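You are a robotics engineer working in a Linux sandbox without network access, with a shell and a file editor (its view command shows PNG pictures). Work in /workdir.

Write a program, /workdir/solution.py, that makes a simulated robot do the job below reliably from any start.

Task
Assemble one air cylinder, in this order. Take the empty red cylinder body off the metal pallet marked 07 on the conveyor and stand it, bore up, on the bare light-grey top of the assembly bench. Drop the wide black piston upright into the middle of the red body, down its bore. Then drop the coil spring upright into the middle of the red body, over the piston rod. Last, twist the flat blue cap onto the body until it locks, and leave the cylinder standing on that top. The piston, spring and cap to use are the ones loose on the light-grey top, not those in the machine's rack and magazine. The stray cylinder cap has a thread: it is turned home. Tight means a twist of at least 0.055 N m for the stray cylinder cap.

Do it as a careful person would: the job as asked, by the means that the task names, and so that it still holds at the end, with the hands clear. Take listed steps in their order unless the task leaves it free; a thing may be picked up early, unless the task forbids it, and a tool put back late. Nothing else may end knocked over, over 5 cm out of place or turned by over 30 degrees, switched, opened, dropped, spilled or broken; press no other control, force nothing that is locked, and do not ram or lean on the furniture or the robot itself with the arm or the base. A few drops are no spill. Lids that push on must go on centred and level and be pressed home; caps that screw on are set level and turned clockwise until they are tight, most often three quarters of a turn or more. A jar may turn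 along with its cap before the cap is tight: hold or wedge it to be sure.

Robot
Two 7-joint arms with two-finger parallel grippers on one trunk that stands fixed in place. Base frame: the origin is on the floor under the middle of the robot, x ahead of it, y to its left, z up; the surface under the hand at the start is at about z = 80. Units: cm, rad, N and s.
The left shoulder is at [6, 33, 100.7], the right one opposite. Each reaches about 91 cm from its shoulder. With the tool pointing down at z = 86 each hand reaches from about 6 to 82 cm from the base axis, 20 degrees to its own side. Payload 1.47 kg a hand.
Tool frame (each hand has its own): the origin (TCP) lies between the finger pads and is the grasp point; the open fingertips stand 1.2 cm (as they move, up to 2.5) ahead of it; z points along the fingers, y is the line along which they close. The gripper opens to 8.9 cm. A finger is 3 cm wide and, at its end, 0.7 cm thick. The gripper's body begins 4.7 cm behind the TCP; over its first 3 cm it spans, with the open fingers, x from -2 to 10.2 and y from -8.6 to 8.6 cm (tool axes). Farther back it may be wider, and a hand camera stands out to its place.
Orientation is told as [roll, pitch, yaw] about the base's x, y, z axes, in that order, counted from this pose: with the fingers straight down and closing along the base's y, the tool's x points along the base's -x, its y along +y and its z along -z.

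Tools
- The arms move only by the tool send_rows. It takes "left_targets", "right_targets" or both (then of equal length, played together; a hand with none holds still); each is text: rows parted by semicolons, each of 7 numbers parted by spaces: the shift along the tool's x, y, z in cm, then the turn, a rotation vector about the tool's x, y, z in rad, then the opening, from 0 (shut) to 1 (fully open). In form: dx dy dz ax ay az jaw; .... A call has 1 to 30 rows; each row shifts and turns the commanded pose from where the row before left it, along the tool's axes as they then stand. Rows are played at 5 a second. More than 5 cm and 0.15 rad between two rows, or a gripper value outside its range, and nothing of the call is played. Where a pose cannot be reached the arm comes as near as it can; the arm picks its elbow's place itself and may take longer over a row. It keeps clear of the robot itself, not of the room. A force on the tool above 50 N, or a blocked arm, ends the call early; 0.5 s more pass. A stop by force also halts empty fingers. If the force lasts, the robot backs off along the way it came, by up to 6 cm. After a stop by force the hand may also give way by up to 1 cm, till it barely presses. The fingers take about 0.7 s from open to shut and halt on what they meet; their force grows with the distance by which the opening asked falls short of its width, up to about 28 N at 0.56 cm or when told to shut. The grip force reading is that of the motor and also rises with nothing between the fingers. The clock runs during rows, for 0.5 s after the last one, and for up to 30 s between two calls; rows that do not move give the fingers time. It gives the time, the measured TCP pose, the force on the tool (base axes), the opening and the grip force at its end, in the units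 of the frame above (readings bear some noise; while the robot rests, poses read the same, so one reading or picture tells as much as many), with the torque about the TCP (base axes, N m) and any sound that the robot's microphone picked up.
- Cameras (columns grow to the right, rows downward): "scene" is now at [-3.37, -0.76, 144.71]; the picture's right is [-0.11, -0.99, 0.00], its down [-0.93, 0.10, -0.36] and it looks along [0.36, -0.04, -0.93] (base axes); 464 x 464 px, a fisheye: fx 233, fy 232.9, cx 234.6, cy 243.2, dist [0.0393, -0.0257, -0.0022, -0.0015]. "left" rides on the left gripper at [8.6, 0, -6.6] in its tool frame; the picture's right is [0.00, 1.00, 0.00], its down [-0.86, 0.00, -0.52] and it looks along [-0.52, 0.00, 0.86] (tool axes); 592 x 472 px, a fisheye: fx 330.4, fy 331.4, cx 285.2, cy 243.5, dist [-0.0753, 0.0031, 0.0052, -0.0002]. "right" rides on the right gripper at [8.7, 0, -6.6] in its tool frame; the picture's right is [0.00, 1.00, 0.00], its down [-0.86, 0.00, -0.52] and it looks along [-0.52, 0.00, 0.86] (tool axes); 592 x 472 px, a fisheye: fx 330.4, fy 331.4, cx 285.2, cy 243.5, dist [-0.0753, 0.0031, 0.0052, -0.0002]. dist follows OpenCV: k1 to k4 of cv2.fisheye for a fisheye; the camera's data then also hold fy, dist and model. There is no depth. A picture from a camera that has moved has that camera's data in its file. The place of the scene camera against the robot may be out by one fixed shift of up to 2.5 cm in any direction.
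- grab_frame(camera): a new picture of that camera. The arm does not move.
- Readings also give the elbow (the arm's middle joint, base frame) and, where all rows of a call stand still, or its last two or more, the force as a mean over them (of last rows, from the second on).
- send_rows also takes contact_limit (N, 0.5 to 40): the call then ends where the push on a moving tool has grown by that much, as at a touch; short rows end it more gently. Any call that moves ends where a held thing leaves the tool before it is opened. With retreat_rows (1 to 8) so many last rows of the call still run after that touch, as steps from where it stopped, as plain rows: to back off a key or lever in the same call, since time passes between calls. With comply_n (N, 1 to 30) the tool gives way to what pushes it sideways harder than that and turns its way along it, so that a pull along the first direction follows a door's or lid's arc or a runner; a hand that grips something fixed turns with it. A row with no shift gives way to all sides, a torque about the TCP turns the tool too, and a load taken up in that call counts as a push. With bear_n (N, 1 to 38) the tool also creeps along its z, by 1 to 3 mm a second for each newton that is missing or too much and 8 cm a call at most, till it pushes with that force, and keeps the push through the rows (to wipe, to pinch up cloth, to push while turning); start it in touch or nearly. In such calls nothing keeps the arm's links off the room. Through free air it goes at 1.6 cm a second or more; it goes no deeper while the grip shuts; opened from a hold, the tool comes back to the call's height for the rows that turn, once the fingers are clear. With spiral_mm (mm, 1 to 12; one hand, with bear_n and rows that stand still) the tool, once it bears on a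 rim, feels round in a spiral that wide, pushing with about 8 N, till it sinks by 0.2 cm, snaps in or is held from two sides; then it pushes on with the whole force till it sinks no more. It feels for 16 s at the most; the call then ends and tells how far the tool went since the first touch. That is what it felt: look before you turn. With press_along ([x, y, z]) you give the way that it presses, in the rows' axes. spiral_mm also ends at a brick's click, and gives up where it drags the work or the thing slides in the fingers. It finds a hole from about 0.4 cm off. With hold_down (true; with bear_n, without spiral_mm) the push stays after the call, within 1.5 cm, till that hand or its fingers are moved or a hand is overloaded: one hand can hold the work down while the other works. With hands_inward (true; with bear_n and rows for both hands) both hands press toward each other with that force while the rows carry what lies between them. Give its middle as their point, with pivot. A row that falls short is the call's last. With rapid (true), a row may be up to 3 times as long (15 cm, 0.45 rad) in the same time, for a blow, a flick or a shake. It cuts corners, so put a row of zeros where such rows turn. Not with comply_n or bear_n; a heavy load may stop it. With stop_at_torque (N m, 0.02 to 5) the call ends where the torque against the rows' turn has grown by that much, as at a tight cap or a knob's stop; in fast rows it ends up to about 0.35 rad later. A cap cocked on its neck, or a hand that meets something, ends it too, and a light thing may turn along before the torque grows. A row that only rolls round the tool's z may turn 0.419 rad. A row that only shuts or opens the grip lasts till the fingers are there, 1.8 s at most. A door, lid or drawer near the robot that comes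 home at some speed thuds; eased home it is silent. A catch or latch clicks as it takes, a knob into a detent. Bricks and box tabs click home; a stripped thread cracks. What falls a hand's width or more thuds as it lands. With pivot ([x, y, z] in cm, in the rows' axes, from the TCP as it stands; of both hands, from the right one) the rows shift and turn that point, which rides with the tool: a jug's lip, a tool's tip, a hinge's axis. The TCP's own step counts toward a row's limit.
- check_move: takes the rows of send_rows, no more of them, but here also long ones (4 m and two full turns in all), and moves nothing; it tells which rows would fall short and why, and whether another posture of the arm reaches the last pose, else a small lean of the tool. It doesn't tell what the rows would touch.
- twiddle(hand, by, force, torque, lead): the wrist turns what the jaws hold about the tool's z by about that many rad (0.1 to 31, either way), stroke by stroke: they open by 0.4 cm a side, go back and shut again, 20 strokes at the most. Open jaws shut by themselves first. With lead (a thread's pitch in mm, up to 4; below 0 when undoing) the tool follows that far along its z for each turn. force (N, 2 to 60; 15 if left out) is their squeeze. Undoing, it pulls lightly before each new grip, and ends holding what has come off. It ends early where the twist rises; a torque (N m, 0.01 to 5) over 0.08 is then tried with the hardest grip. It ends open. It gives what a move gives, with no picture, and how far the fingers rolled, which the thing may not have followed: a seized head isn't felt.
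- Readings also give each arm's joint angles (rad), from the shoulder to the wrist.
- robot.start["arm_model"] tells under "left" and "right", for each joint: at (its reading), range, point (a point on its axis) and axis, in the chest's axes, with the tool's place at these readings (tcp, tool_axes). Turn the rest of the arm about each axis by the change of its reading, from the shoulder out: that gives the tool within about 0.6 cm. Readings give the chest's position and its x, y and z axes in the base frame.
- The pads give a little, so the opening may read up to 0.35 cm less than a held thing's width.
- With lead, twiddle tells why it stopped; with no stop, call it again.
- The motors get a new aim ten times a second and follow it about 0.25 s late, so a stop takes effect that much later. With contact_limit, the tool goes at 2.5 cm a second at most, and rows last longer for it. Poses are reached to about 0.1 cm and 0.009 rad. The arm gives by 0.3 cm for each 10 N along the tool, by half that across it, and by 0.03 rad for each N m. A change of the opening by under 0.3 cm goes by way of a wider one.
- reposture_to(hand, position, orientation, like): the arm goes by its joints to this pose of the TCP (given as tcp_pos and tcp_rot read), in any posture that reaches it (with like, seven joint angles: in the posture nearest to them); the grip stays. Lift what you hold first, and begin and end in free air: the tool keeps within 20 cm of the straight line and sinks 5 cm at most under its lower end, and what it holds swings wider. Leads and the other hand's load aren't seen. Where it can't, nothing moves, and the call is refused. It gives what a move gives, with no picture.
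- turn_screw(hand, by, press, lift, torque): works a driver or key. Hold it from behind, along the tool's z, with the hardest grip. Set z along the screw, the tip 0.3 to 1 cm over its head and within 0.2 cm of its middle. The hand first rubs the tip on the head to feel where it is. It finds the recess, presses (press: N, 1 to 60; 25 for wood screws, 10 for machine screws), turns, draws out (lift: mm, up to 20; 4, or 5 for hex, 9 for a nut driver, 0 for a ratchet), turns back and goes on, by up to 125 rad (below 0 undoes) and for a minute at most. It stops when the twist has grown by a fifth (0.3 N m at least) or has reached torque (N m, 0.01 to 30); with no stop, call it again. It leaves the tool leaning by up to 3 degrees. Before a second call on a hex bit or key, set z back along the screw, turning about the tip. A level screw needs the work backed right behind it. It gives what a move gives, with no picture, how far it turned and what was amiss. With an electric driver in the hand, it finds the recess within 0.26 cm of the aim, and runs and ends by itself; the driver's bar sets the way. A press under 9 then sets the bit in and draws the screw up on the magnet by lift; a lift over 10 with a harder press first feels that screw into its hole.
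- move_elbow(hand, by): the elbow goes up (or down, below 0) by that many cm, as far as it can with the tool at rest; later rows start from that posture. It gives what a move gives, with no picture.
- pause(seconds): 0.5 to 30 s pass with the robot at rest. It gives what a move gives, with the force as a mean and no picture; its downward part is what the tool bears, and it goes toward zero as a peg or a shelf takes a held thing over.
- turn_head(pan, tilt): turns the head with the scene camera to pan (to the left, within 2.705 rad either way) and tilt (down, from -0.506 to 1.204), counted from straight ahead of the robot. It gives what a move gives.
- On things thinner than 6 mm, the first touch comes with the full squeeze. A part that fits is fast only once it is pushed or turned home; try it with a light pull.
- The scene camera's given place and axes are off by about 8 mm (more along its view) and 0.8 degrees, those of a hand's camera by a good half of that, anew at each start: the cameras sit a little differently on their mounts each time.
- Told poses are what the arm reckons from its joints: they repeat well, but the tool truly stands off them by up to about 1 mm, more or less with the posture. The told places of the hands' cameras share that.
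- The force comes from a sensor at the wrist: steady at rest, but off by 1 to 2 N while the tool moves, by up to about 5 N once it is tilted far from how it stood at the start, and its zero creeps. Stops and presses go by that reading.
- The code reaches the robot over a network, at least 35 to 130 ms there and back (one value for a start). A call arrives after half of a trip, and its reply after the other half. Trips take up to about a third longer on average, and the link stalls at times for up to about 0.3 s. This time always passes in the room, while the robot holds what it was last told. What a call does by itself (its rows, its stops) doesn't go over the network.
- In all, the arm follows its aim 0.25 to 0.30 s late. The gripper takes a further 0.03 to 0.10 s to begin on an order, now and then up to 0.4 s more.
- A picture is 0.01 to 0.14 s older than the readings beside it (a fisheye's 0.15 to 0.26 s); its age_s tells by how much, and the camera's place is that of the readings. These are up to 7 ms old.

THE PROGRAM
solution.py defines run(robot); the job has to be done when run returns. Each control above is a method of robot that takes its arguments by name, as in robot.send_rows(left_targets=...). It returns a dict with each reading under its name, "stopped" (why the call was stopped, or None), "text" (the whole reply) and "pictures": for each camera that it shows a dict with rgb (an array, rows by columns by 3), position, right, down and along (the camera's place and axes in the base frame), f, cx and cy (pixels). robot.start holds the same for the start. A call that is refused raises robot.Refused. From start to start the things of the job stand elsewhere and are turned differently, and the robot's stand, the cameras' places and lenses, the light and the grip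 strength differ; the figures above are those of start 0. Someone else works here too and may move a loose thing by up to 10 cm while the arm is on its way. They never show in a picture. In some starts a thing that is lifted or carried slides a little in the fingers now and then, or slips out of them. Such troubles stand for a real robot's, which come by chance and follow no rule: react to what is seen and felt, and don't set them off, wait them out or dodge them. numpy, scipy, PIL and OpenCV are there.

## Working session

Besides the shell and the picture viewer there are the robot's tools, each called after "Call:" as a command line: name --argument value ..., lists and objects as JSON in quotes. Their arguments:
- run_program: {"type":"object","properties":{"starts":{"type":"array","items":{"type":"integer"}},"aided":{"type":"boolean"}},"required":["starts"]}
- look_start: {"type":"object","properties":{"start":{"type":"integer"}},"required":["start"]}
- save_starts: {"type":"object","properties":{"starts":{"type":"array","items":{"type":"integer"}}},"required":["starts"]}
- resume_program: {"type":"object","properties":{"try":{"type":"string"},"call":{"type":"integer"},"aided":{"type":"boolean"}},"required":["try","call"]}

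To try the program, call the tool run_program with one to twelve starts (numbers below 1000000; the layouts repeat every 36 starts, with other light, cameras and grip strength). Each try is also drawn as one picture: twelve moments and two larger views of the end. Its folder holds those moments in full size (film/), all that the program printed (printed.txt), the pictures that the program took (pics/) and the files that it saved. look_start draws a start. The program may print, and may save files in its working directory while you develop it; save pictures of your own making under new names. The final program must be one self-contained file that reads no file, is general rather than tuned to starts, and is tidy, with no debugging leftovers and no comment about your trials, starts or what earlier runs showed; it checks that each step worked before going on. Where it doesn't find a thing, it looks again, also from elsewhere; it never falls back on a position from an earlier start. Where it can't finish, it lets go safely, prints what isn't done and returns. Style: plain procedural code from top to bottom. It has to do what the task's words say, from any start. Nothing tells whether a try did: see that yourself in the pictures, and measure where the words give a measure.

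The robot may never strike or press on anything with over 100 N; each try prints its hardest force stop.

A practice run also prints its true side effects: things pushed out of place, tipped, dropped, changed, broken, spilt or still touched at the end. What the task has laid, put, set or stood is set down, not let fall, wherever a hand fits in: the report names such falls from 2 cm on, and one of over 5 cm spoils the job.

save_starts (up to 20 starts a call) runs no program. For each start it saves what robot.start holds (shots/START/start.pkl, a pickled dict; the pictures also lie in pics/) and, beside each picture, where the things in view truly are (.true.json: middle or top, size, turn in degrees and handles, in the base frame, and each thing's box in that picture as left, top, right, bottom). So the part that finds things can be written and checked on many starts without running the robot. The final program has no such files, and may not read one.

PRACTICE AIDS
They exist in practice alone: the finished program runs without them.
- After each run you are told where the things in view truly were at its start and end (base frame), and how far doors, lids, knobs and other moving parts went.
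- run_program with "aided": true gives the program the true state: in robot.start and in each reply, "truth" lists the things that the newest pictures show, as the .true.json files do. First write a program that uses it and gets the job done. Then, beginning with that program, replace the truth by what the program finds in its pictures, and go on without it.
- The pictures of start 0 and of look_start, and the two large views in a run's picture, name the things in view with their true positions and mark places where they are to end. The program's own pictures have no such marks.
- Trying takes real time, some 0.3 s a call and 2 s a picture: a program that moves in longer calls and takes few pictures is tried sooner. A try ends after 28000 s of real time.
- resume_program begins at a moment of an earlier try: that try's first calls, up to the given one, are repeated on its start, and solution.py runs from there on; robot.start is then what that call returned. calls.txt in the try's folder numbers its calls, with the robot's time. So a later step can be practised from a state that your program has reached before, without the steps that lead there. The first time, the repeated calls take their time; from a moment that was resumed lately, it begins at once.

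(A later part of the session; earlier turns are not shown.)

```bash
cd /workdir; cat find.py; cat main.py
```

```text
def plan_view(view, centre, half):
    """The picture laid out on a level plane through the centre: colours, mask of what is seen, places."""
    span = np.arange(-half, half + CELL / 2, CELL)
    places = centre + np.stack(np.broadcast_arrays(span[:, None], span[None], 0.0), -1)
    pixels = project(view, places).astype(np.float32)
    colours = cv2.remap(view["rgb"].astype(np.float32) + 4, pixels, None, cv2.INTER_LINEAR, None, cv2.BORDER_REPLICATE)
    seen = cv2.remap(view["free"].astype(np.uint8), pixels, None, cv2.INTER_NEAREST) > 0
    return colours / np.median(view["rgb"][view["free"]] + 4.0, axis=0), seen, places


def disc(radius):
    size = 2 * int(round(radius / CELL)) + 1
    return cv2.getStructuringElement(cv2.MORPH_ELLIPSE, (size, size))


def roughness(colours):
    return gaussian_gradient_magnitude(np.log(colours.mean(2)), 1.5) / CELL


def learn_top(view):
    """Widen the known outline of the bench top by the largest plain patch in a view from above."""
    colours, seen, places = plan_view(view, np.r_[view["origin"][:2], state["bench"]], 28)
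    plain = cv2.morphologyEx((seen & (roughness(colours) < 0.1)).astype(np.uint8), cv2.MORPH_OPEN, disc(1.0))
    patches = label(plain)[0]
    patch = patches == 1 + np.argmax(np.bincount(patches.ravel(), minlength=2)[1:])
    points = places[patch, :2].astype(np.float32)
    state["top"] = cv2.convexHull(np.vstack([points, state["top"]]))[:, 0]
    return patch, places


def inside_top(place):
    return cv2.pointPolygonTest(state["top"], (float(place[0]), float(place[1])), True)


def coloured_blobs(view, name, centre, half):
    """Middles and widths of the red or blue blobs on a level plane, largest first."""
    colours, seen, places = plan_view(view, centre, half)
    red, green, blue = np.moveaxis(colours, 2, 0)
    mask = red > 1.7 * np.maximum(green, blue) if name == "body" else (blue > 2 * red) & (blue > 1.3 * green)
    mask = cv2.morphologyEx((mask & seen).astype(np.uint8), cv2.MORPH_CLOSE, disc(0.2))
    blobs = []
    for contour in cv2.findContours(mask, cv2.RETR_EXTERNAL, cv2.CHAIN_APPROX_NONE)[0]:
        (column, row), sides, _ = cv2.minAreaRect(contour)
        area = cv2.contourArea(contour)
        if min(sides) * CELL > 1.2 and area > 0.55 * sides[0] * sides[1] and max(sides) < 2.2 * min(sides):
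            blobs.append((area, places[0, 0] + CELL * np.array([row, column, 0]), (min(sides) + 1) * CELL))
    return [blob[1:] for blob in sorted(blobs, key=lambda blob: -blob[0])]


def dark_spots(view, centre, half):
    """Places and depths of the small spots that are darker than what lies round them, deepest first."""
    colours, seen, places = plan_view(view, centre, half)
    grey = colours.mean(2)
    middle, smooth = cv2.GaussianBlur(grey, (0, 0), 0.35 / CELL), cv2.GaussianBlur(grey, (0, 0), 0.15 / CELL)
    angles = np.linspace(0, 2 * np.pi, 16, endpoint=False)
    steps = np.round(1.6 / CELL * np.c_[np.cos(angles), np.sin(angles)]).astype(int)
    ring = np.array([np.roll(smooth, step, (0, 1)) for step in steps])
    around = np.minimum(np.maximum(ring[:8], ring[8:]).min(0), np.sort(ring, 0)[5])
    depth = (1 - middle / around) * cv2.erode(seen.astype(np.uint8), disc(1.0), borderValue=0)
    tint = cv2.dilate(cv2.GaussianBlur(np.ptp(colours, axis=2) / (grey + 0.3), (0, 0), 0.3 / CELL), disc(0.8))
    peaks = (depth == cv2.dilate(depth, disc(1.2))) & (depth > 0.18) & (tint < 0.4)
    ring = np.sort(ring[:, peaks], 0)
    alone = (ring[1] - middle[peaks]) / (ring[12] - middle[peaks])
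    return sorted(zip(places[peaks], depth[peaks], alone), key=lambda spot: -spot[2])


def sighted(view, name, centre, half):
    """Scores and rough places of what may be the named part on the bench top, likeliest first."""
    centre = np.r_[centre[:2], state["bench"] + HEIGHT[name] / 2]
    if name in ("body", "cap"):
        spots = [(1.0, place) for place, width in coloured_blobs(view, name, centre, half) if 2.2 < width < 5.6]
    else:
        spots = [(alone + 0.2 * min(inside_top(place), 0), place) for place, depth, alone in dark_spots(view, centre, half)
                 if (depth > 0.57) == (name == "piston")]
    spots = [(score, np.r_[place[:2], state["bench"]]) for score, place in spots if inside_top(place) > -2.5]
    return sorted(spots, key=lambda spot: -spot[0])


def free_spot(view):
    """A place on the bare top that is in easy reach and far from everything else."""
    colours, seen, places = plan_view(view, np.array([40.0, 8.0, state["bench"]]), 20)
    plain = (seen & (roughness(colours) < 0.15)).astype(np.uint8)
    room = cv2.distanceTransform(plain, cv2.DIST_L2, 5) * CELL
    merit = np.minimum(room, 7.0) - 0.2 * np.linalg.norm(places[..., :2] - [40, 8], axis=2)
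    best = np.unravel_index(np.argmax(merit), merit.shape)
    need(room[best] > 3.5 and inside_top(places[best]) > 4, "no free place on the bench top")
    return places[best]


def clear_grip(view, hand, name, foot):
    """Heading and offset along the fingers' width that keep the open hand clear of the part's neighbours."""
    colours, seen, places = plan_view(view, foot, 6)
    near = (places - foot)[..., :2]
    clutter = (roughness(colours) > 0.5) & seen & (np.linalg.norm(near, axis=2) > SOLIDS[name][0][0] + 0.45)
    choices = []
    for yaw in np.arange(0, 2.7, 0.2):
        axes = facing(SIDE[hand] * yaw)
        along, across = (near[clutter] @ axes[:2, :2]).T
        overhang = max(0.0, -inside_top(foot + 10 * axes[:, 0]) - 1) * (yaw > 1.6)
        for rank, offset in enumerate(GRIP[name]["offsets"]):
            beside = np.maximum(np.abs(along + offset) - 1.5, 0)
            beyond = np.maximum(np.abs(np.abs(across) - GRIP[name]["open"] / 2 - 0.7) - 0.7, 0)
            crowding = np.maximum(0.8 - np.hypot(beside, beyond), 0).sum() * CELL ** 2
            choices.append((10 * crowding + overhang + 0.3 * rank + 0.2 * abs(yaw - 1.2), yaw, offset))
    return min(choices)[1:]


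def heading(hand):
    across = tool(hand)[1][:, 1]
    return (SIDE[hand] * np.arctan2(-across[0], across[1]) + 0.6) % (2 * np.pi) - 0.6


def go(hand, place, yaw, lean=0.0, **options):
    """Go to a pose, rolling the way that the wrist allows, and check that the hand got there."""
    if abs(yaw - heading(hand)) > 2.5:
        go(hand, (tool(hand)[0] + place) / 2, (yaw + heading(hand)) / 2, lean)
    stopped = move(hand, place, facing(SIDE[hand] * yaw, lean), **options)
    need(not stopped, stopped)
    need(np.linalg.norm(tool(hand)[0] - place) < 1.0, "the arm fell short")


def rise(hand, height):
    place = tool(hand)[0]
    if place[2] < state["bench"] + height - 0.5:
        move(hand, np.r_[place[:2], state["bench"] + height], step=2.0)


def touch(hand, depth, limit=3.0):
    stopped = shift(hand, -UP * depth, step=0.12, contact_limit=limit)
    need(not stopped or "left the tool" not in stopped, stopped)
    return bool(stopped)


def tip_height(hand):
    return tool(hand)[0][2] - tip_reach(reading(hand, "finger_gap"))


def holds(hand, name):
    return state["jaw"][hand] == 0 and abs(reading(hand, "finger_gap") - GRIP[name]["width"]) < 0.3


def use_hand(hand):
    """Bring one hand over the bench in an easy posture and the other out of the way."""
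    other = "right" if hand == "left" else "left"
    if state["hand"]:
        rise(state["hand"], 24)
    if state["hand"] != hand:
        set_posture(other, [30, 38 * SIDE[other], 115], facing(1.57 * SIDE[other]), [0, -0.3, 0, 1.4, 0, 1.6, -1.5])
    set_posture(hand, [42, 12 * SIDE[hand], 110], facing(np.pi, 0.4), [0.5, 0, 0, 1.8, 0, 1.3, 0.5])
    state["hand"] = hand


def look_from(place, height, lean=0.0):
    """Look with the camera straight over a place and the hand on the robot's side of it."""
    hand = state["hand"]
    target = place + UP * height - facing(np.pi, lean) @ CAMERA
    rise(hand, min(target[2] - state["bench"], 7))
    go(hand, target, np.pi, lean, rest=2)
    return look(hand)


def survey(name):
    spots = []
    for x, y in ((46, 12), (38, -6), (56, 0), (34, 20), (46, -16)):
        view = look_from(np.array([x, y, state["bench"]]), 34, 0.4)
        learn_top(view)
        spots += sighted(view, name, view["origin"], 26)
        if any(score > 0.6 or (name == "piston" and score > 0.2) for score, _ in spots):
            break
    return [place for score, place in sorted(spots, key=lambda spot: -spot[0]) if score > 0][:4]


def inspect(name, place):
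    """Look closely at a place. Gives the foot of the part that stands there, or None, and the view."""
    view = look_from(place, 16)
    for score, rough in sighted(view, name, place, 8)[:2]:
        foot, share = fit_standing(view, name, rough)
        log('inspect', name, score, foot, share)
        if share > 0.6:
            return foot, view
    return None, view


def locate(name, expected=None):
    for place in ([] if expected is None else [expected]):
        foot, view = inspect(name, place)
        if foot is not None:
            return foot, view
    for place in survey(name):
        foot, view = inspect(name, place)
        if foot is not None:
            return foot, view
    raise RuntimeError("the %s is not to be seen on the bench top" % name)


def tune_camera(hand, name, place):
    views = []
    for yaw, back, height in ((2.9, 0, 11), (2.0, 3, 8), (1.4, 7, 7), (0.7, 4, 7), (0.1, 0, 6.5)):
        axes = facing(SIDE[hand] * yaw)
        move(hand, place + UP * height - back * axes[:, 0], axes, gap=FULL_GAP, rest=2)
        views.append(look(hand))
    miss = calibrate(hand, views, name, place)
    log('calibrated', miss, state['mount'][hand])
    if miss > 0.5:
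        del state["mount"][hand], state["seat"][hand]
    need(miss <= 0.5, "the views of the %s do not agree" % name)


def prepare():
    """Feel the height of the bench top and find how the left camera sits."""
    use_hand("left")
    view = look_from(np.array([46, 12, state["bench"]]), 34, 0.4)
    learn_top(view)
    state["spare"] = free_spot(view)
    places = survey("cap") if not sighted(view, "cap", view["origin"], 26) else [sighted(view, "cap", view["origin"], 26)[0][1]]
    need(places, "the cap is not to be seen")
    go("left", state["spare"] + UP * 7, 2.4, gap=4.0)
    go("left", state["spare"] + UP * 3.5, 2.4, contact_limit=4)
    need(touch("left", 2.5), "the bench top is not where it should be")
    state["bench"] = tip_height("left")
    rise("left", 8)
    view = look_from(np.r_[places[0][:2], state["bench"]], 18)
    spots = sighted(view, "cap", places[0], 12)
    need(spots, "the cap has gone")
    tune_camera("left", "cap", spots[0][1])


def body_seen(view):
    """Foot of the red body from its size in a view from above."""
    plane = view["origin"] - UP * 20
    for place, width in coloured_blobs(view, "body", plane, 22):
        top = view["origin"] + (place - view["origin"]) * 4.0 / width
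        if top[2] > state["bench"] + 8:
            foot, share = fit(view, "body", lambda x: (x, np.eye(3)), top - UP * 2.3, (6, 4, 2), stiffness=0.3)
            log('body seen', top, foot, share)
            if share > 0.5:
                return foot
    return None


def take_from_pallet():
    hand = "left"
    rise(hand, 20)
    go(hand, np.array([50, 20, state["bench"] + 30]), np.pi, 0.4, gap=6.0)
    for x, y in ((65, 36), (52, 36), (74, 40)):
        foot = body_seen(look_from(np.array([x, y, state["bench"]]), 42, 0.4))
        if foot is not None:
            break
    else:
        return None
    foot = body_seen(look_from(foot, 16.5, 0.26))
    need(foot is not None, "the body has gone from the pallet")
    axes = facing(np.pi, 0.26)
    grasp = foot + UP * 1.15 - axes[:, 2] * tip_reach(4.0)
    go(hand, grasp + UP * 3.5, np.pi, 0.26)
    stopped = move(hand, grasp, axes, contact_limit=4)
    need(tool(hand)[0][2] < grasp[2] + 0.5, "the fingers met something over the pallet")
    move(hand, gap=0)
    need(holds(hand, "body"), "the body was missed")
    place, axes = tool(hand)
    state["held"] = "body", axes.T @ (foot - place)
    go(hand, place + UP * 2.0, np.pi, 0.26, step=1.0)
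    go(hand, np.array([48, 16, place[2] + 2.0]), np.pi, 0.26)
    return np.pi, 0.26


def pick(name, foot, view):
    """Grip a part that stands on the bench and lift it over the body's height."""
    hand, grip = state["hand"], GRIP[name]
    yaw, offset = clear_grip(view, hand, name, foot)
    log('grip', yaw, offset)
    aside = -offset * facing(SIDE[hand] * yaw)[:, 0]
    go(hand, foot + aside + UP * 6.5, yaw, gap=grip["open"] + 1.5, rest=1)
    foot, share = fit_standing(look(hand), name, foot)
    log('over', name, foot, share)
    need(share > 0.5, "the %s has been moved" % name)
    go(hand, foot + aside + UP * 6.0, yaw, gap=grip["open"])
    go(hand, foot + aside + UP * (tip_reach(grip["open"]) + 0.4), yaw, contact_limit=3)
    touch(hand, 0.8)
    need(abs(tip_height(hand) - foot[2]) < 0.3, "the fingers did not reach the bench")
    log('floor', tip_height(hand) - foot[2])
    foot[2] = tip_height(hand)
    go(hand, foot + aside + UP * (grip["tips"] + tip_reach(grip["width"])), yaw, rest=1)
    foot, share = fit_standing(look(hand), name, foot, (4, 2))
    log('around', name, foot, share)
    move(hand, gap=0)
    need(holds(hand, name), "the %s was missed" % name)
    view = look(hand)
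    foot, share = fit_standing(view, name, foot, (3, 2))
    log('shut', name, foot, share)
    place, axes = view["tool"]
    state["held"], state["spare"] = (name, axes.T @ (foot - place)), foot
    go(hand, place + UP * 3.1, yaw, step=1.0)
    return yaw, 0.0


def carry(foot, yaw, lean=0.0, **options):
    hand, (name, own) = state["hand"], state["held"]
    go(hand, foot - facing(SIDE[hand] * yaw, lean) @ own, yaw, lean, **options)
    need(holds(hand, name), "the %s slipped out of the fingers" % name)


def release(name):
    hand = state["hand"]
    state["held"] = None
    move(hand, gap=GRIP[name]["width"] + 1.0)
    shift(hand, UP * 2.0, step=1.0)


def set_down(spot):
    hand, (name, own) = state["hand"], state["held"]
    place, axes = tool(hand)
    move(hand, np.r_[spot[:2], (place + axes @ own)[2]] - axes @ own)
    move(hand, spot + UP * 1.0 - axes @ own, contact_limit=4)
    need(touch(hand, 2.0), "the %s did not meet the bench" % name)
    need(holds(hand, name), "the %s slipped out of the fingers" % name)
    release(name)


def stand_body():
    pose = take_from_pallet() if state["body"] is None else None
    state["body"] = state["spare"]
    if pose is None:
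        pose = pick("body", *locate("body"))
    carry(np.array([34, 8, state["bench"] + 4.5]), *pose, rest=1)
    state["body"] = state["spare"] = free_spot(look(state["hand"]))
    set_down(state["body"])
    state["body"] = locate("body", state["body"])[0]


def held_fit(view):
    name, own = state["held"]
    place, axes = view['tool']
    def pose_of(x):
        return place + axes @ x[:3], axes @ turn([0, 1, 0], x[3]) @ DOWNWARD
    x, share = fit(view, name, pose_of, np.r_[own, 0], (8, 4, 2))
    log('held', name, 'd', x[:3] - own, 'tilt', round(x[3], 3), 'share', round(share, 2))


def hover(yaw, height):
    """Carry the held part beside the body, find the body anew and bring the part straight over its bore."""
    hand, (name, own) = state["hand"], state["held"]
    carry(state["body"] + UP * 3.1 - 4.8 * facing(SIDE[hand] * yaw)[:, 0], yaw, rest=1)
    view = look(hand)
    held_fit(view)
    foot, share = fit_standing(view, "body", state["body"])
    log('body', foot, share)
    need(share > 0.6, "the body has been moved")
    state["body"] = foot
    carry(foot + UP * 3.0, yaw)
    carry(foot + UP * height, yaw)
    settle(hand, own, foot + UP * height)


def held_height():
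    place, axes = tool(state["hand"])
    return (place + axes @ state["held"][1])[2] - state["bench"]


def drop_in(name):
    pick(name, *locate(name))
    hand = state["hand"]
    hover(1.2, 2.65)
    touch(hand, GRIP[name]["tips"] + 0.5, 2.0)
    log('depth', held_height())
    need(holds(hand, name), "the %s slipped out of the fingers" % name)
    need(held_height() < 2.1, "the %s did not enter the bore" % name)
    release(name)
    state["body"] = locate("body", state["body"])[0]


def twist(hand, rows, force, **options):
    jaw = state["jaw"][hand]
    return play(hand, [[0, 0, 0, 0, 0, angle, jaw] for angle in rows], bear_n=force, **options)


def close_body():
    pick("cap", *locate("cap"))
    hand, own = state["hand"], state["held"][1]
    hover(1.65 + 0.75 * SIDE[hand], 2.85)
    touch(hand, 0.8)
    log('depth', held_height())
    twist(hand, [0] * 4, 8)
    log('depth', held_height())
    need(held_height() < 2.27, "the cap did not take")
    twist(hand, [0.1] * 9, 8, pivot=[float(own[0]), 0, 0])
    look(hand)
    shift(hand, UP * 1.2, step=0.5, rest=1)
    look(hand)
    touch(hand, 1.6)
    place, axes = tool(hand)
    state["body"] = np.r_[(place + axes @ own)[:2], state["bench"]]
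    release("cap")


def tighten():
    hand = state["hand"]
    view = look_from(state["body"], 18)
    foot, share = fit_standing(view, "cap", state["body"] + UP * 2.1)
    log('cap on', foot, share)
    need(share > 0.6, "the cap is not on the body")
    go(hand, foot + UP * 4.3, 1.65 + 0.75 * SIDE[hand], gap=1.4)
    need(touch(hand, 1.5), "the cap was not felt")
    log('top', tip_height(hand) - state['bench'])
    need(abs(tip_height(hand) - state["bench"] - 2.9) < 0.18, "the cap does not sit on the body")
    twist(hand, [0] * 8 + [0.03] * 4, 24)
    stopped = twist(hand, [0] * 4 + [0.03] * 25, 24, stop_at_torque=0.08)
    need(stopped and "torque" in stopped, "the cap's twist stayed low")
    rise(hand, 10)
    look_from(state["body"], 18)


def let_go():
    """Set down what the hand still holds, open it and lift it clear."""
    hand = state["hand"]
    move(hand)
    if state["held"] and holds(hand, state["held"][0]):
        if held_height() < 3:
            shift(hand, UP * (3.1 - held_height()), step=1.0)
        try:
            set_down(state["spare"])
        except RuntimeError:
            move(hand)
    state["held"] = None
    rise(hand, 8)
    move(hand, gap=FULL_GAP)


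def persist(step, *arguments):
    for attempt in range(4):
        try:
            step(*arguments)
            return True
        except (RuntimeError, state["robot"].Refused) as trouble:
            print("%s: %s" % (step.__name__, trouble))
            log('TROUBLE', trouble)
            let_go()
    return False


def run(robot):
    state.update(robot=robot, reply=robot.start, jaw={"left": 1.0, "right": 1.0}, mount={}, seat={}, drift={},
                 bench=80.0, top=np.zeros((0, 2), np.float32), hand=None, held=None, body=None)
    done = (persist(prepare) and persist(stand_body) and persist(drop_in, "piston") and persist(drop_in, "spring")
            and persist(close_body) and persist(tighten))
    print("done" if done else "NOT DONE")
    rise(state["hand"], 20)
```

```bash
cd /workdir; cat dbg.py; cat lg.sh; cat off.py; cat build.sh; cat crop.py; ls runs | tail -40
```

```text
import pickle as _pk
np.set_printoptions(precision=3, suppress=True, linewidth=200)
_shots = []
_log = open('log.txt', 'w')
def log(*a): print(*a, file=_log, flush=True)
_last = {}
def tr(tag, *names):
    out = []
    for t in _last.get('truth') or []:
        if any(n in t['name'] for n in names):
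            out.append('%s %s yaw %s tilt %s %s' % (t['name'].split()[-1], t['centre'], t.get('yaw'), t.get('tilt'), {k: v for k, v in t.items() if k not in ('name', 'centre', 'yaw', 'tilt', 'foot_top_z', 'size', 'box')} or ''))
    log('   T', tag, ' | '.join(out))
def true_foot(n):
    for t in _last['truth']:
        if n in t['name']: return np.r_[t['centre'][:2], t['foot_top_z'][0]]
class Spy:
    def __init__(s, r): s.r = r; s.start = r.start; s.Refused = r.Refused; _last['truth'] = r.start.get('truth'); s.n = 0
    def __getattr__(s, k):
        def f(**kw):
            r = getattr(s.r, k)(**kw); s.n += 1
            if r.get('truth') is not None: _last['truth'] = r['truth']
            if k == 'grab_frame':
                import sys
                fr = sys._getframe(2)
                if fr.f_code.co_name == 'look_from': fr = fr.f_back
                _shots.append(dict(tag=fr.f_code.co_name, n=s.n, cam=kw['camera'], pic=dict(r['pictures'][kw['camera']]), r={a: b for a, b in state['reply'].items() if a != 'pictures'}, truth=r.get('truth'), mount=dict(state['mount']), seat=dict(state['seat']), bench=state.get('bench'), held=state.get('held'), top=state.get('top'), body=state.get('body')))
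                log('  #%d pic %d %s' % (s.n, len(_shots) - 1, fr.f_code.co_name))
            else:
                h = kw.get('hand') or ('left' if 'left_targets' in kw else 'right' if 'right_targets' in kw else 'left')
                extra = r['text'].split('head pan')[-1].split('\n', 1)[1:]
                log('  #%d %.1f %s %s' % (s.n, r['time'], k[:4], h[0]), r[h + '_tcp_pos'], r[h + '_tcp_rot'], 'F', r[h + '_force'], 'T', r[h + '_wrist_torque'], 'g', r[h + '_finger_gap'], r[h + '_grip_force'], ' / '.join(extra).replace('\n', ' / ')[:260].replace('the commanded pose is now the measured one', '').replace('the force on the tool changed by as much as was asked; the commanded pose now lies on the row\'s line, as far along as the tool got', 'TOUCH'))
                held = state.get('held')
                for t in r.get('truth') or []:
                    n = t['name'].split()[-1]
                    if n in SOLIDS and 'centre' in t:
                        now = (t['centre'], t.get('tilt', 0))
                        if held and held[0] == n:
                            A = Rotation.from_euler('xyz', r[h + '_tcp_rot']).as_matrix() @ DOWNWARD
                            log('      in hand', n, (A.T @ (np.array(t['centre']) - r[h + '_tcp_pos'])).round(2), 'tilt', t.get('tilt', 0), t['centre'])
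                        elif n in _last and (np.abs(np.array(now[0]) - _last[n][0]).max() > 0.15 or abs(now[1] - _last[n][1]) > 3):
                            log('      CHANGED', n, _last[n], now)
                        _last[n] = now
            return r
        return f
_run = run
def run(robot):
    try:
        _run(Spy(robot))
    finally:
        _pk.dump(_shots, open('shots.pkl', 'wb'))
# lg.sh run [from to]  : compact log
grep -v -E '^  #[0-9]+ [0-9.]+ (send|repo)' runs/$1/log.txt | cut -c1-150 | sed 's/  */ /g' | uniq | awk '{printf "%s%s", $0, (/pic [0-9]/ ? " " : "\n")}'
import pickle,sys
from core import *
import core
from crop import sheet
np.set_printoptions(precision=3,suppress=True,linewidth=170)
def load(run): return pickle.load(open(f'{run}/shots.pkl','rb'))
def view_of(q,mount=None):
    h=q['cam']
    state.update(reply=q['r'],mount=dict(q.get('mount',{})),seat=dict(q.get('seat',{})),drift={},bench=q.get('bench') or 80.0)
    if mount is not None: state['mount'][h]=mount; state['seat']={}
    return view_from(h,q['pic'])
def tfoot(q,n):
    for t in q['truth']:
        if n in t['name']: return np.r_[t['centre'][:2],t['foot_top_z'][0]]
def overlay(v,name,foot,axes=np.eye(3),half=3.0,size=300,rings=True,label=''):
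    P=foot+axes[:,2]*0.8; uv=project(v,P); r=half*v['f']/np.linalg.norm(P-v['origin']); s=size/2/r
    M=np.array([[s,0,size/2-s*uv[0]],[0,s,size/2-s*uv[1]]])
    im=cv2.warpAffine(v['rgb'][...,::-1],M,(size,size),flags=cv2.INTER_CUBIC)
    if name:
        for u in outline(v,name,foot,axes,rings)[1]@M[:,:2].T+M[:,2]: cv2.circle(im,tuple(int(a*16) for a in u),12,(0,255,255),-1,cv2.LINE_AA,4)
    cv2.putText(im,label,(3,14),0,.45,(0,255,0))
    return im
cat core.py find.py main.py dbg.py > solution.py && python3 -m pyflakes solution.py 2>/dev/null; python3 -m py_compile solution.py
import sys,cv2,pickle,numpy as np
from cam0 import project
def crop(q,P,half,size=360):
    c=q['pic']; uv=project(c,P); r=half*c['f']/np.linalg.norm(np.array(P)-c['position'])
    s=size/2/r
    M=np.array([[s,0,size/2-s*uv[0]],[0,s,size/2-s*uv[1]]])
    im=cv2.warpAffine(c['rgb'][...,::-1],M,(size,size),flags=cv2.INTER_CUBIC)
    return im,M
def sheet(ims,cols,out):
    ims=list(ims)
    while len(ims)%cols: ims.append(ims[0]*0)
    cv2.imwrite(out,np.vstack([np.hstack(ims[i:i+cols]) for i in range(0,len(ims),cols)]))
002_start1
004_start1
005_start21
006_start9
007_start9
008_start9
009_start9
010_start9
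011_start9
012_start9
013_start9
014_start10
014_start14
014_start15
014_start18
014_start23
014_start24
014_start26
014_start3
014_start35
014_start4
014_start5
014_start6
015_start15
015_start18
```

```bash
cd /workdir; ls runs/015_start15 runs/015_start15/pics | head -60; sh lg.sh 015_start18 | head -120
```

```text
runs/015_start15:
calls.txt
film
film.png
log.txt
pics
printed.txt
shots.pkl
solution.py

runs/015_start15/pics:
000_left.json
000_left.png
000_right.json
000_right.png
000_scene.json
000_scene.png
005_left.json
005_left.png
013_left.json
013_left.png
015_left.json
015_left.png
017_left.json
017_left.png
020_left.json
020_left.png
022_left.json
022_left.png
024_left.json
024_left.png
031_left.json
031_left.png
033_left.json
033_left.png
042_left.json
042_left.png
052_left.json
052_left.png
055_left.json
055_left.png
057_left.json
057_left.png
060_left.json
060_left.png
062_left.json
062_left.png
064_left.json
064_left.png
067_left.json
067_left.png
075_left.json
075_left.png
078_left.json
078_left.png
080_left.json
080_left.png
089_left.json
089_left.png
091_left.json
 #4 pic 0 prepare  #10 pic 1 prepare  #12 pic 2 tune_camera  #14 pic 3 tune_camera  #16 pic 4 tune_camera  #18 pic 5 tune_camera  #20 pic 6 tune_camera calibrated 0.23317350395829395 [ 0.193 0.336 0.161 -0.001 -0.015 -0.014]
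 #25 pic 7 take_from_pallet body seen [64.757 36.614 99.348] [64.77 36.636 96.479] 0.9217877094972067
 #27 pic 8 take_from_pallet body seen [64.761 36.448 99.235] [64.739 36.466 96.675] 0.935374149659864
 in hand body [0.12 0.04 2.19] tilt 0 [64.7, 36.5, 100.1]
 in hand body [-10.84 1.14 15.16] tilt 64 [41.4, 14.9, 84.6]
 in hand body [-16.29 -0.29 13.74] tilt 0 [32.2, 14.3, 81.2]
TROUBLE stopped in row 3 (left hand): the held thing left the tool; the commanded pose is now the measured one
 in hand body [-16.38 -0.17 13.81] tilt 0 [32.2, 14.3, 81.2]
 #37 pic 9 survey  #39 pic 10 inspect inspect body 1.0 [32.167 14.268 79.954] 0.9393939393939394
grip 2.4000000000000004 0.0
 #41 pic 11 pick over body [32.167 14.271 79.954] 0.9310344827586207
floor -0.006058989643335622
 #46 pic 12 pick around body [32.132 14.229 79.948] 0.8525073746312685
 #48 pic 13 pick shut body [32.033 14.139 79.948] 0.8111111111111111
 in hand body [ 0.07 -0.01 2.07] tilt 1 [32.1, 14.3, 84.3]
 in hand body [0.11 0.05 2.1 ] tilt 1 [34.0, 8.0, 85.7]
 #51 pic 14 stand_body  in hand body [ 0.88 -0.17 6.64] tilt 0 [45.1, 10.4, 81.2]
 in hand body [ 0.87 -0.17 6.64] tilt 0 [45.1, 10.4, 81.2]
 in hand body [ 0.83 -0.17 4.61] tilt 0 [45.1, 10.4, 81.2]
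TROUBLE the body did not meet the bench
 in hand body [ 0.82 -0.16 4.61] tilt 0 [45.1, 10.4, 81.2]
 #59 pic 15 survey  #61 pic 16 inspect inspect body 1.0 [45.067 10.428 79.954] 0.9391891891891891
grip 2.2 0.0
 #63 pic 17 pick over body [45.044 10.395 79.954] 0.9312714776632303
floor 0.010168885456380394
 #68 pic 18 pick around body [45.022 10.371 79.964] 0.8100890207715133
 #70 pic 19 pick shut body [44.994 10.359 79.964] 0.8597785977859779
 in hand body [0.06 0.05 2.05] tilt 0 [45.0, 10.4, 84.4]
 in hand body [ 0.06 -0. 1.99] tilt 0 [34.1, 8.0, 85.7]
 #73 pic 20 stand_body  in hand body [0.02 0.02 2.09] tilt 0 [44.4, 8.5, 85.6]
 in hand body [ 0.04 -0.03 2.09] tilt 0 [44.5, 8.5, 82.2]
 in hand body [0.07 0.04 2.1 ] tilt 0 [44.5, 8.4, 81.2]
 #81 pic 21 inspect inspect body 1.0 [44.538 8.416 79.954] 0.9362416107382551
 #83 pic 22 survey  #85 pic 23 inspect inspect piston 0.9162348376496805 [51.459 22.486 79.954] 1.0
grip 0.4 -0.8
 #88 pic 24 pick over piston [51.488 22.543 79.954] 0.9574468085106383
floor 0.06115051478516875
 #93 pic 25 pick around piston [51.275 22.497 80.015] 0.8793103448275862
 #95 pic 26 pick shut piston [51.238 22.316 80.015] 0.0
 in hand piston [-0.89 -0.1 2.66] tilt 0 [51.5, 22.6, 84.2]
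 in hand piston [-0.8 -0.05 2.61] tilt 0 [46.3, 13.2, 84.1]
 #98 pic 27 hover held piston d [ 5.099 0.04 -5.441] tilt 1.612 share 0.21
body [44.487 8.517 79.954] 0.9364161849710982
 in hand piston [-0.81 -0.08 2.68] tilt 0 [44.6, 8.8, 83.9]
 in hand piston [-0.74 -0.03 2.63] tilt 0 [44.4, 8.8, 83.6]
 in hand piston [-0.77 -0.1 2.66] tilt 0 [44.5, 8.8, 83.5]
depth 2.5320168864218573
TROUBLE the piston did not enter the bore
 in hand piston [-0.77 -0.1 2.66] tilt 0 [44.5, 8.8, 83.5]
 in hand piston [-0.75 -0.03 2.69] tilt 0 [44.4, 8.8, 84.0]
 in hand piston [-0.82 -0.11 2.67] tilt 0 [51.4, 22.6, 84.1]
 in hand piston [-0.8 -0.02 2.64] tilt 0 [51.1, 22.7, 82.0]
 in hand piston [-0.83 -0.06 2.6 ] tilt 0 [51.2, 22.7, 81.1]
 #112 pic 28 survey  #114 pic 29 inspect inspect piston 0.7706576956120965 [51.16 22.655 79.954] 1.0
grip 0.4 -0.8
 #117 pic 30 pick over piston [51.149 22.709 79.954] 0.9782608695652174
floor 0.005906609576598498
 #122 pic 31 pick around piston [51.138 22.756 79.96 ] 0.9454545454545454
 #124 pic 32 pick shut piston [51.127 22.874 79.96 ] 1.0
 in hand piston [-1. -0.12 2.66] tilt 0 [51.3, 22.7, 84.2]
 in hand piston [-0.9 -0.09 2.62] tilt 0 [46.4, 12.9, 84.2]
 #127 pic 33 hover held piston d [-0.092 -0.006 0.133] tilt 0.041 share 1.0
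body [44.518 8.547 79.954] 0.9262536873156342
 in hand piston [-0.87 -0.11 2.67] tilt 0 [44.7, 8.4, 84.0]
 in hand piston [-0.85 -0.12 2.62] tilt 0 [44.6, 8.4, 83.7]
 in hand piston [-0.87 -0.09 2.62] tilt 0 [44.7, 8.5, 83.7]
 in hand piston [-0.91 -0.08 2.68] tilt 1 [44.7, 8.5, 83.7]
 in hand piston [-0.91 -0.07 2.68] tilt 1 [44.7, 8.5, 83.5]
depth 2.470390659294395
TROUBLE the piston did not enter the bore
 in hand piston [-0.9 -0.07 2.68] tilt 1 [44.7, 8.5, 83.5]
 in hand piston [-0.9 -0.11 2.62] tilt 1 [44.7, 8.5, 84.2]
 in hand piston [-0.87 -0.06 2.63] tilt 1 [51.2, 22.8, 84.2]
 in hand piston [-0.86 -0.13 2.66] tilt 1 [51.3, 22.8, 82.0]
 in hand piston [-0.96 -0.12 2.61] tilt 0 [51.4, 22.8, 81.1]
 #143 pic 34 survey  #145 pic 35 inspect inspect piston 0.8071320176859795 [51.303 22.829 79.954] 1.0
grip 0.4 -0.8
 #148 pic 36 pick over piston [51.296 22.803 79.954] 1.0
floor 2.791397174917165e-05
 #153 pic 37 pick around piston [51.289 22.92 79.954] 0.8448275862068966
 #155 pic 38 pick shut piston [51.339 22.971 79.954] 0.6666666666666666
 in hand piston [-0.86 -0.08 2.62] tilt 1 [51.3, 22.9, 84.2]
 in hand piston [-0.73 -0.05 2.61] tilt 1 [46.3, 12.8, 84.2]
 #158 pic 39 hover held piston d [-0.174 0.086 0.393] tilt 0.135 share 0.89
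body [44.53 8.51 79.954] 0.9380530973451328
 in hand piston [-0.78 -0.11 2.59] tilt 1 [44.6, 8.5, 84.0]
 in hand piston [-0.81 -0.07 2.63] tilt 0 [44.6, 8.4, 83.7]
 in hand piston [-0.77 -0.07 2.61] tilt 0 [44.6, 8.5, 83.7]
 in hand piston [-0.78 -0.09 2.6 ] tilt 1 [44.5, 8.4, 83.7]
 in hand piston [-0.74 -0.04 2.6 ] tilt 1 [44.5, 8.5, 83.7]
 in hand piston [-0.79 -0.04 2.67] tilt 2 [44.6, 8.5, 83.6]
 in hand piston [-0.73 -0.07 2.65] tilt 2 [44.6, 8.4, 82.3]
depth 1.2792175062943727
 CHANGED piston ([44.6, 8.4, 82.3], 2) ([44.4, 8.5, 81.3], 0)
 #169 pic 40 inspect inspect body 1.0 [44.356 8.507 79.954] 0.9494949494949495
 #171 pic 41 survey  #173 pic 42 survey  #175 pic 43 survey  #177 pic 44 survey  #179 pic 45 survey  #181 pic 46 inspect inspect spring 0.4961981019869229 [54.394 4.946 79.954] 0.9117647058823529
grip 1.6 0.7
 #183 pic 47 pick over spring [54.376 4.928 79.954] 0.9772727272727273
floor -0.09855308699933119
 #188 pic 48 pick around spring [54.295 4.995 79.856] 0.9636363636363636
 #190 pic 49 pick shut spring [54.163 4.993 79.856] 0.8275862068965517
 in hand spring [ 0.77 -0.06 2.34] tilt 0 [54.4, 4.9, 83.9]
 in hand spring [ 0.71 -0.05 2.42] tilt 0 [46.2, 13.0, 83.8]
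 #193 pic 50 hover held spring d [-0.153 0.002 0.245] tilt 0.1 share 0.94
body [44.355 8.578 79.954] 0.713903743315508
 in hand spring [ 0.69 -0.06 2.34] tilt 0 [44.4, 8.5, 83.9]
 in hand spring [ 0.73 -0.13 2.38] tilt 0 [44.5, 8.5, 83.5]
 in hand spring [ 0.75 -0.09 2.4 ] tilt 1 [44.4, 8.5, 83.5]
 in hand spring [ 0.78 -0.07 2.41] tilt 1 [44.4, 8.5, 82.5]
depth 1.6899354083441835
 CHANGED spring ([44.4, 8.5, 82.5], 1) ([44.4, 8.5, 81.5], 0)
 #201 pic 51 inspect inspect body 1.0 [44.331 8.506 79.954] 0.7364864864864865
 #203 pic 52 survey  #205 pic 53 inspect inspect cap 1.0 [48.479 -2.24 79.954] 0.9886363636363636
grip 0.0 0.0
 #208 pic 54 pick over cap [48.432 -2.189 79.954] 1.0
floor -0.10221158717101275
 #213 pic 55 pick around cap [48.507 -2.099 79.852] 0.8446601941747572
 #215 pic 56 pick shut cap [48.532 -1.977 79.852] 0.7972972972972973
 in hand cap [-0.09 -0.16 2.33] tilt 0 [48.5, -2.2, 83.5]
 in hand cap [ 0.05 -0. 2.39] tilt 0 [40.9, 11.8, 83.4]
```

```bash
cd /workdir; grep -n -B12 "TROUBLE the piston did not enter" runs/015_start18/log.txt | cut -c1-220; grep -A12 "#158 pic" runs/015_start18/log.txt | cut -c1-200; sed -n '/#158 pic/,/#169 pic/p' runs/015_start18/log.txt | tail -16 | cut -c1-200
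```

```text
137-  #97 130.4 send l [45.95, 12.47, 86.71] [-0.002, -0.002, 1.197] F [0.0, 0.7, 0.2] T [-0.09, 0.0, 0.0] g 0.78 27.5 
138-      in hand piston [-0.8  -0.05  2.61] tilt 0 [46.3, 13.2, 84.1]
139-  #98 pic 27 hover
140-held piston d [ 5.099  0.04  -5.441] tilt 1.612 share 0.21
141-body [44.487  8.517 79.954] 0.9364161849710982
142-  #99 131.6 send l [44.23, 8.07, 86.58] [-0.002, 0.0, 1.205] F [0.2, 0.4, 0.1] T [-0.05, 0.02, 0.01] g 0.78 27.8 
143-      in hand piston [-0.81 -0.08  2.68] tilt 0 [44.6, 8.8, 83.9]
144-  #100 132.4 send l [44.1, 8.12, 86.23] [-0.002, 0.0, 1.205] F [0.1, 0.3, 0.3] T [-0.04, 0.0, 0.01] g 0.78 27.5 
145-      in hand piston [-0.74 -0.03  2.63] tilt 0 [44.4, 8.8, 83.6]
146-  #101 133.8 send l [44.13, 8.12, 86.16] [-0.002, 0.0, 1.205] F [-0.2, 0.1, 1.0] T [-0.01, -0.04, 0.01] g 0.78 28.2 stopped in row 4 (left hand): TOUCH
147-      in hand piston [-0.77 -0.1   2.66] tilt 0 [44.5, 8.8, 83.5]
148-depth 2.5320168864218573
149:TROUBLE the piston did not enter the bore
--
190-body [44.518  8.547 79.954] 0.9262536873156342
191-  #128 169.9 send l [44.28, 7.63, 86.67] [0.0, 0.0, 1.199] F [0.1, 0.3, 0.0] T [-0.04, 0.0, 0.0] g 0.78 27.9 
192-      in hand piston [-0.87 -0.11  2.67] tilt 0 [44.7, 8.4, 84.0]
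193-  #129 170.8 send l [44.18, 7.65, 86.32] [0.002, 0.001, 1.199] F [-0.1, 0.5, 0.2] T [-0.06, -0.03, 0.01] g 0.78 28.2 
194-      in hand piston [-0.85 -0.12  2.62] tilt 0 [44.6, 8.4, 83.7]
195-  #130 171.6 send l [44.3, 7.72, 86.32] [0.0, 0.001, 1.199] F [0.0, 0.1, 0.2] T [0.0, -0.01, 0.0] g 0.78 28.3 
196-      in hand piston [-0.87 -0.09  2.62] tilt 0 [44.7, 8.5, 83.7]
197-  #131 172.4 send l [44.33, 7.7, 86.39] [0.008, 0.011, 1.201] F [0.0, 0.5, 0.2] T [-0.08, -0.02, 0.01] g 0.78 27.9 
198-      in hand piston [-0.91 -0.08  2.68] tilt 1 [44.7, 8.5, 83.7]
199-  #132 173.8 send l [44.34, 7.7, 86.19] [0.008, 0.011, 1.199] F [-0.3, 0.2, 0.7] T [-0.03, -0.06, 0.0] g 0.78 27.5 stopped in row 4 (left hand): TOUCH
200-      in hand piston [-0.91 -0.07  2.68] tilt 1 [44.7, 8.5, 83.5]
201-depth 2.470390659294395
202:TROUBLE the piston did not enter the bore
  #158 pic 39 hover
held piston d [-0.174  0.086  0.393] tilt 0.135 share 0.89
body [44.53   8.51  79.954] 0.9380530973451328
  #159 210.1 send l [44.22, 7.8, 86.59] [0.002, -0.005, 1.201] F [-0.3, 0.0, 0.3] T [0.01, -0.05, 0.01] g 0.78 28.0 
      in hand piston [-0.78 -0.11  2.59] tilt 1 [44.6, 8.5, 84.0]
  #160 210.9 send l [44.22, 7.69, 86.33] [-0.009, 0.003, 1.202] F [0.4, -0.1, 0.3] T [0.03, 0.05, 0.01] g 0.78 28.3 
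      in hand piston [-0.81 -0.07  2.63] tilt 0 [44.6, 8.4, 83.7]
  #161 211.7 send l [44.24, 7.82, 86.31] [-0.007, 0.003, 1.202] F [-0.1, 0.1, 0.3] T [-0.01, -0.02, 0.01] g 0.78 28.2 
      in hand piston [-0.77 -0.07  2.61] tilt 0 [44.6, 8.5, 83.7]
  #162 212.5 send l [44.16, 7.75, 86.32] [0.004, 0.021, 1.202] F [0.0, 0.1, 0.5] T [0.0, 0.0, 0.01] g 0.78 27.4 
      in hand piston [-0.78 -0.09  2.6 ] tilt 1 [44.5, 8.4, 83.7]
  #163 213.4 send l [44.22, 7.87, 86.32] [0.004, 0.021, 1.202] F [0.2, -0.1, 0.2] T [0.02, 0.03, 0.01] g 0.78 27.8 
      in hand piston [-0.74 -0.04  2.6 ] tilt 1 [44.5, 8.5, 83.7]
  #161 211.7 send l [44.24, 7.82, 86.31] [-0.007, 0.003, 1.202] F [-0.1, 0.1, 0.3] T [-0.01, -0.02, 0.01] g 0.78 28.2 
      in hand piston [-0.77 -0.07  2.61] tilt 0 [44.6, 8.5, 83.7]
  #162 212.5 send l [44.16, 7.75, 86.32] [0.004, 0.021, 1.202] F [0.0, 0.1, 0.5] T [0.0, 0.0, 0.01] g 0.78 27.4 
      in hand piston [-0.78 -0.09  2.6 ] tilt 1 [44.5, 8.4, 83.7]
  #163 213.4 send l [44.22, 7.87, 86.32] [0.004, 0.021, 1.202] F [0.2, -0.1, 0.2] T [0.02, 0.03, 0.01] g 0.78 27.8 
      in hand piston [-0.74 -0.04  2.6 ] tilt 1 [44.5, 8.5, 83.7]
  #164 214.2 send l [44.28, 7.87, 86.29] [-0.011, 0.033, 1.203] F [-0.4, -0.5, 0.4] T [0.07, -0.06, 0.01] g 0.78 28.0 
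      in hand piston [-0.79 -0.04  2.67] tilt 2 [44.6, 8.5, 83.6]
  #165 217.5 send l [44.28, 7.83, 84.97] [-0.009, 0.033, 1.201] F [0.0, -0.2, 0.9] T [0.04, -0.02, 0.01] g 0.78 28.3 stopped in row 14 (left hand): TOUCH
      in hand piston [-0.73 -0.07  2.65] tilt 2 [44.6, 8.4, 82.3]
depth 1.2792175062943727
  #166 218.6 send l [44.3, 7.82, 85.02] [-0.01, 0.031, 1.201] F [0.6, -0.2, 1.9] T [0.05, -0.04, 0.0] g 1.78 0.4 
      CHANGED piston ([44.6, 8.4, 82.3], 2) ([44.4, 8.5, 81.3], 0)
  #167 219.6 send l [44.2, 7.83, 86.94] [-0.01, 0.033, 1.201] F [-0.4, -0.1, 0.5] T [0.02, -0.06, 0.01] g 1.78 0.0 
  #168 223.4 send l [35.89, 8.61, 89.37] [0.002, -0.002, 3.14] F [0.1, -0.1, 0.5] T [0.03, 0.0, 0.01] g 1.78 0.0 
  #169 pic 40 inspect
```

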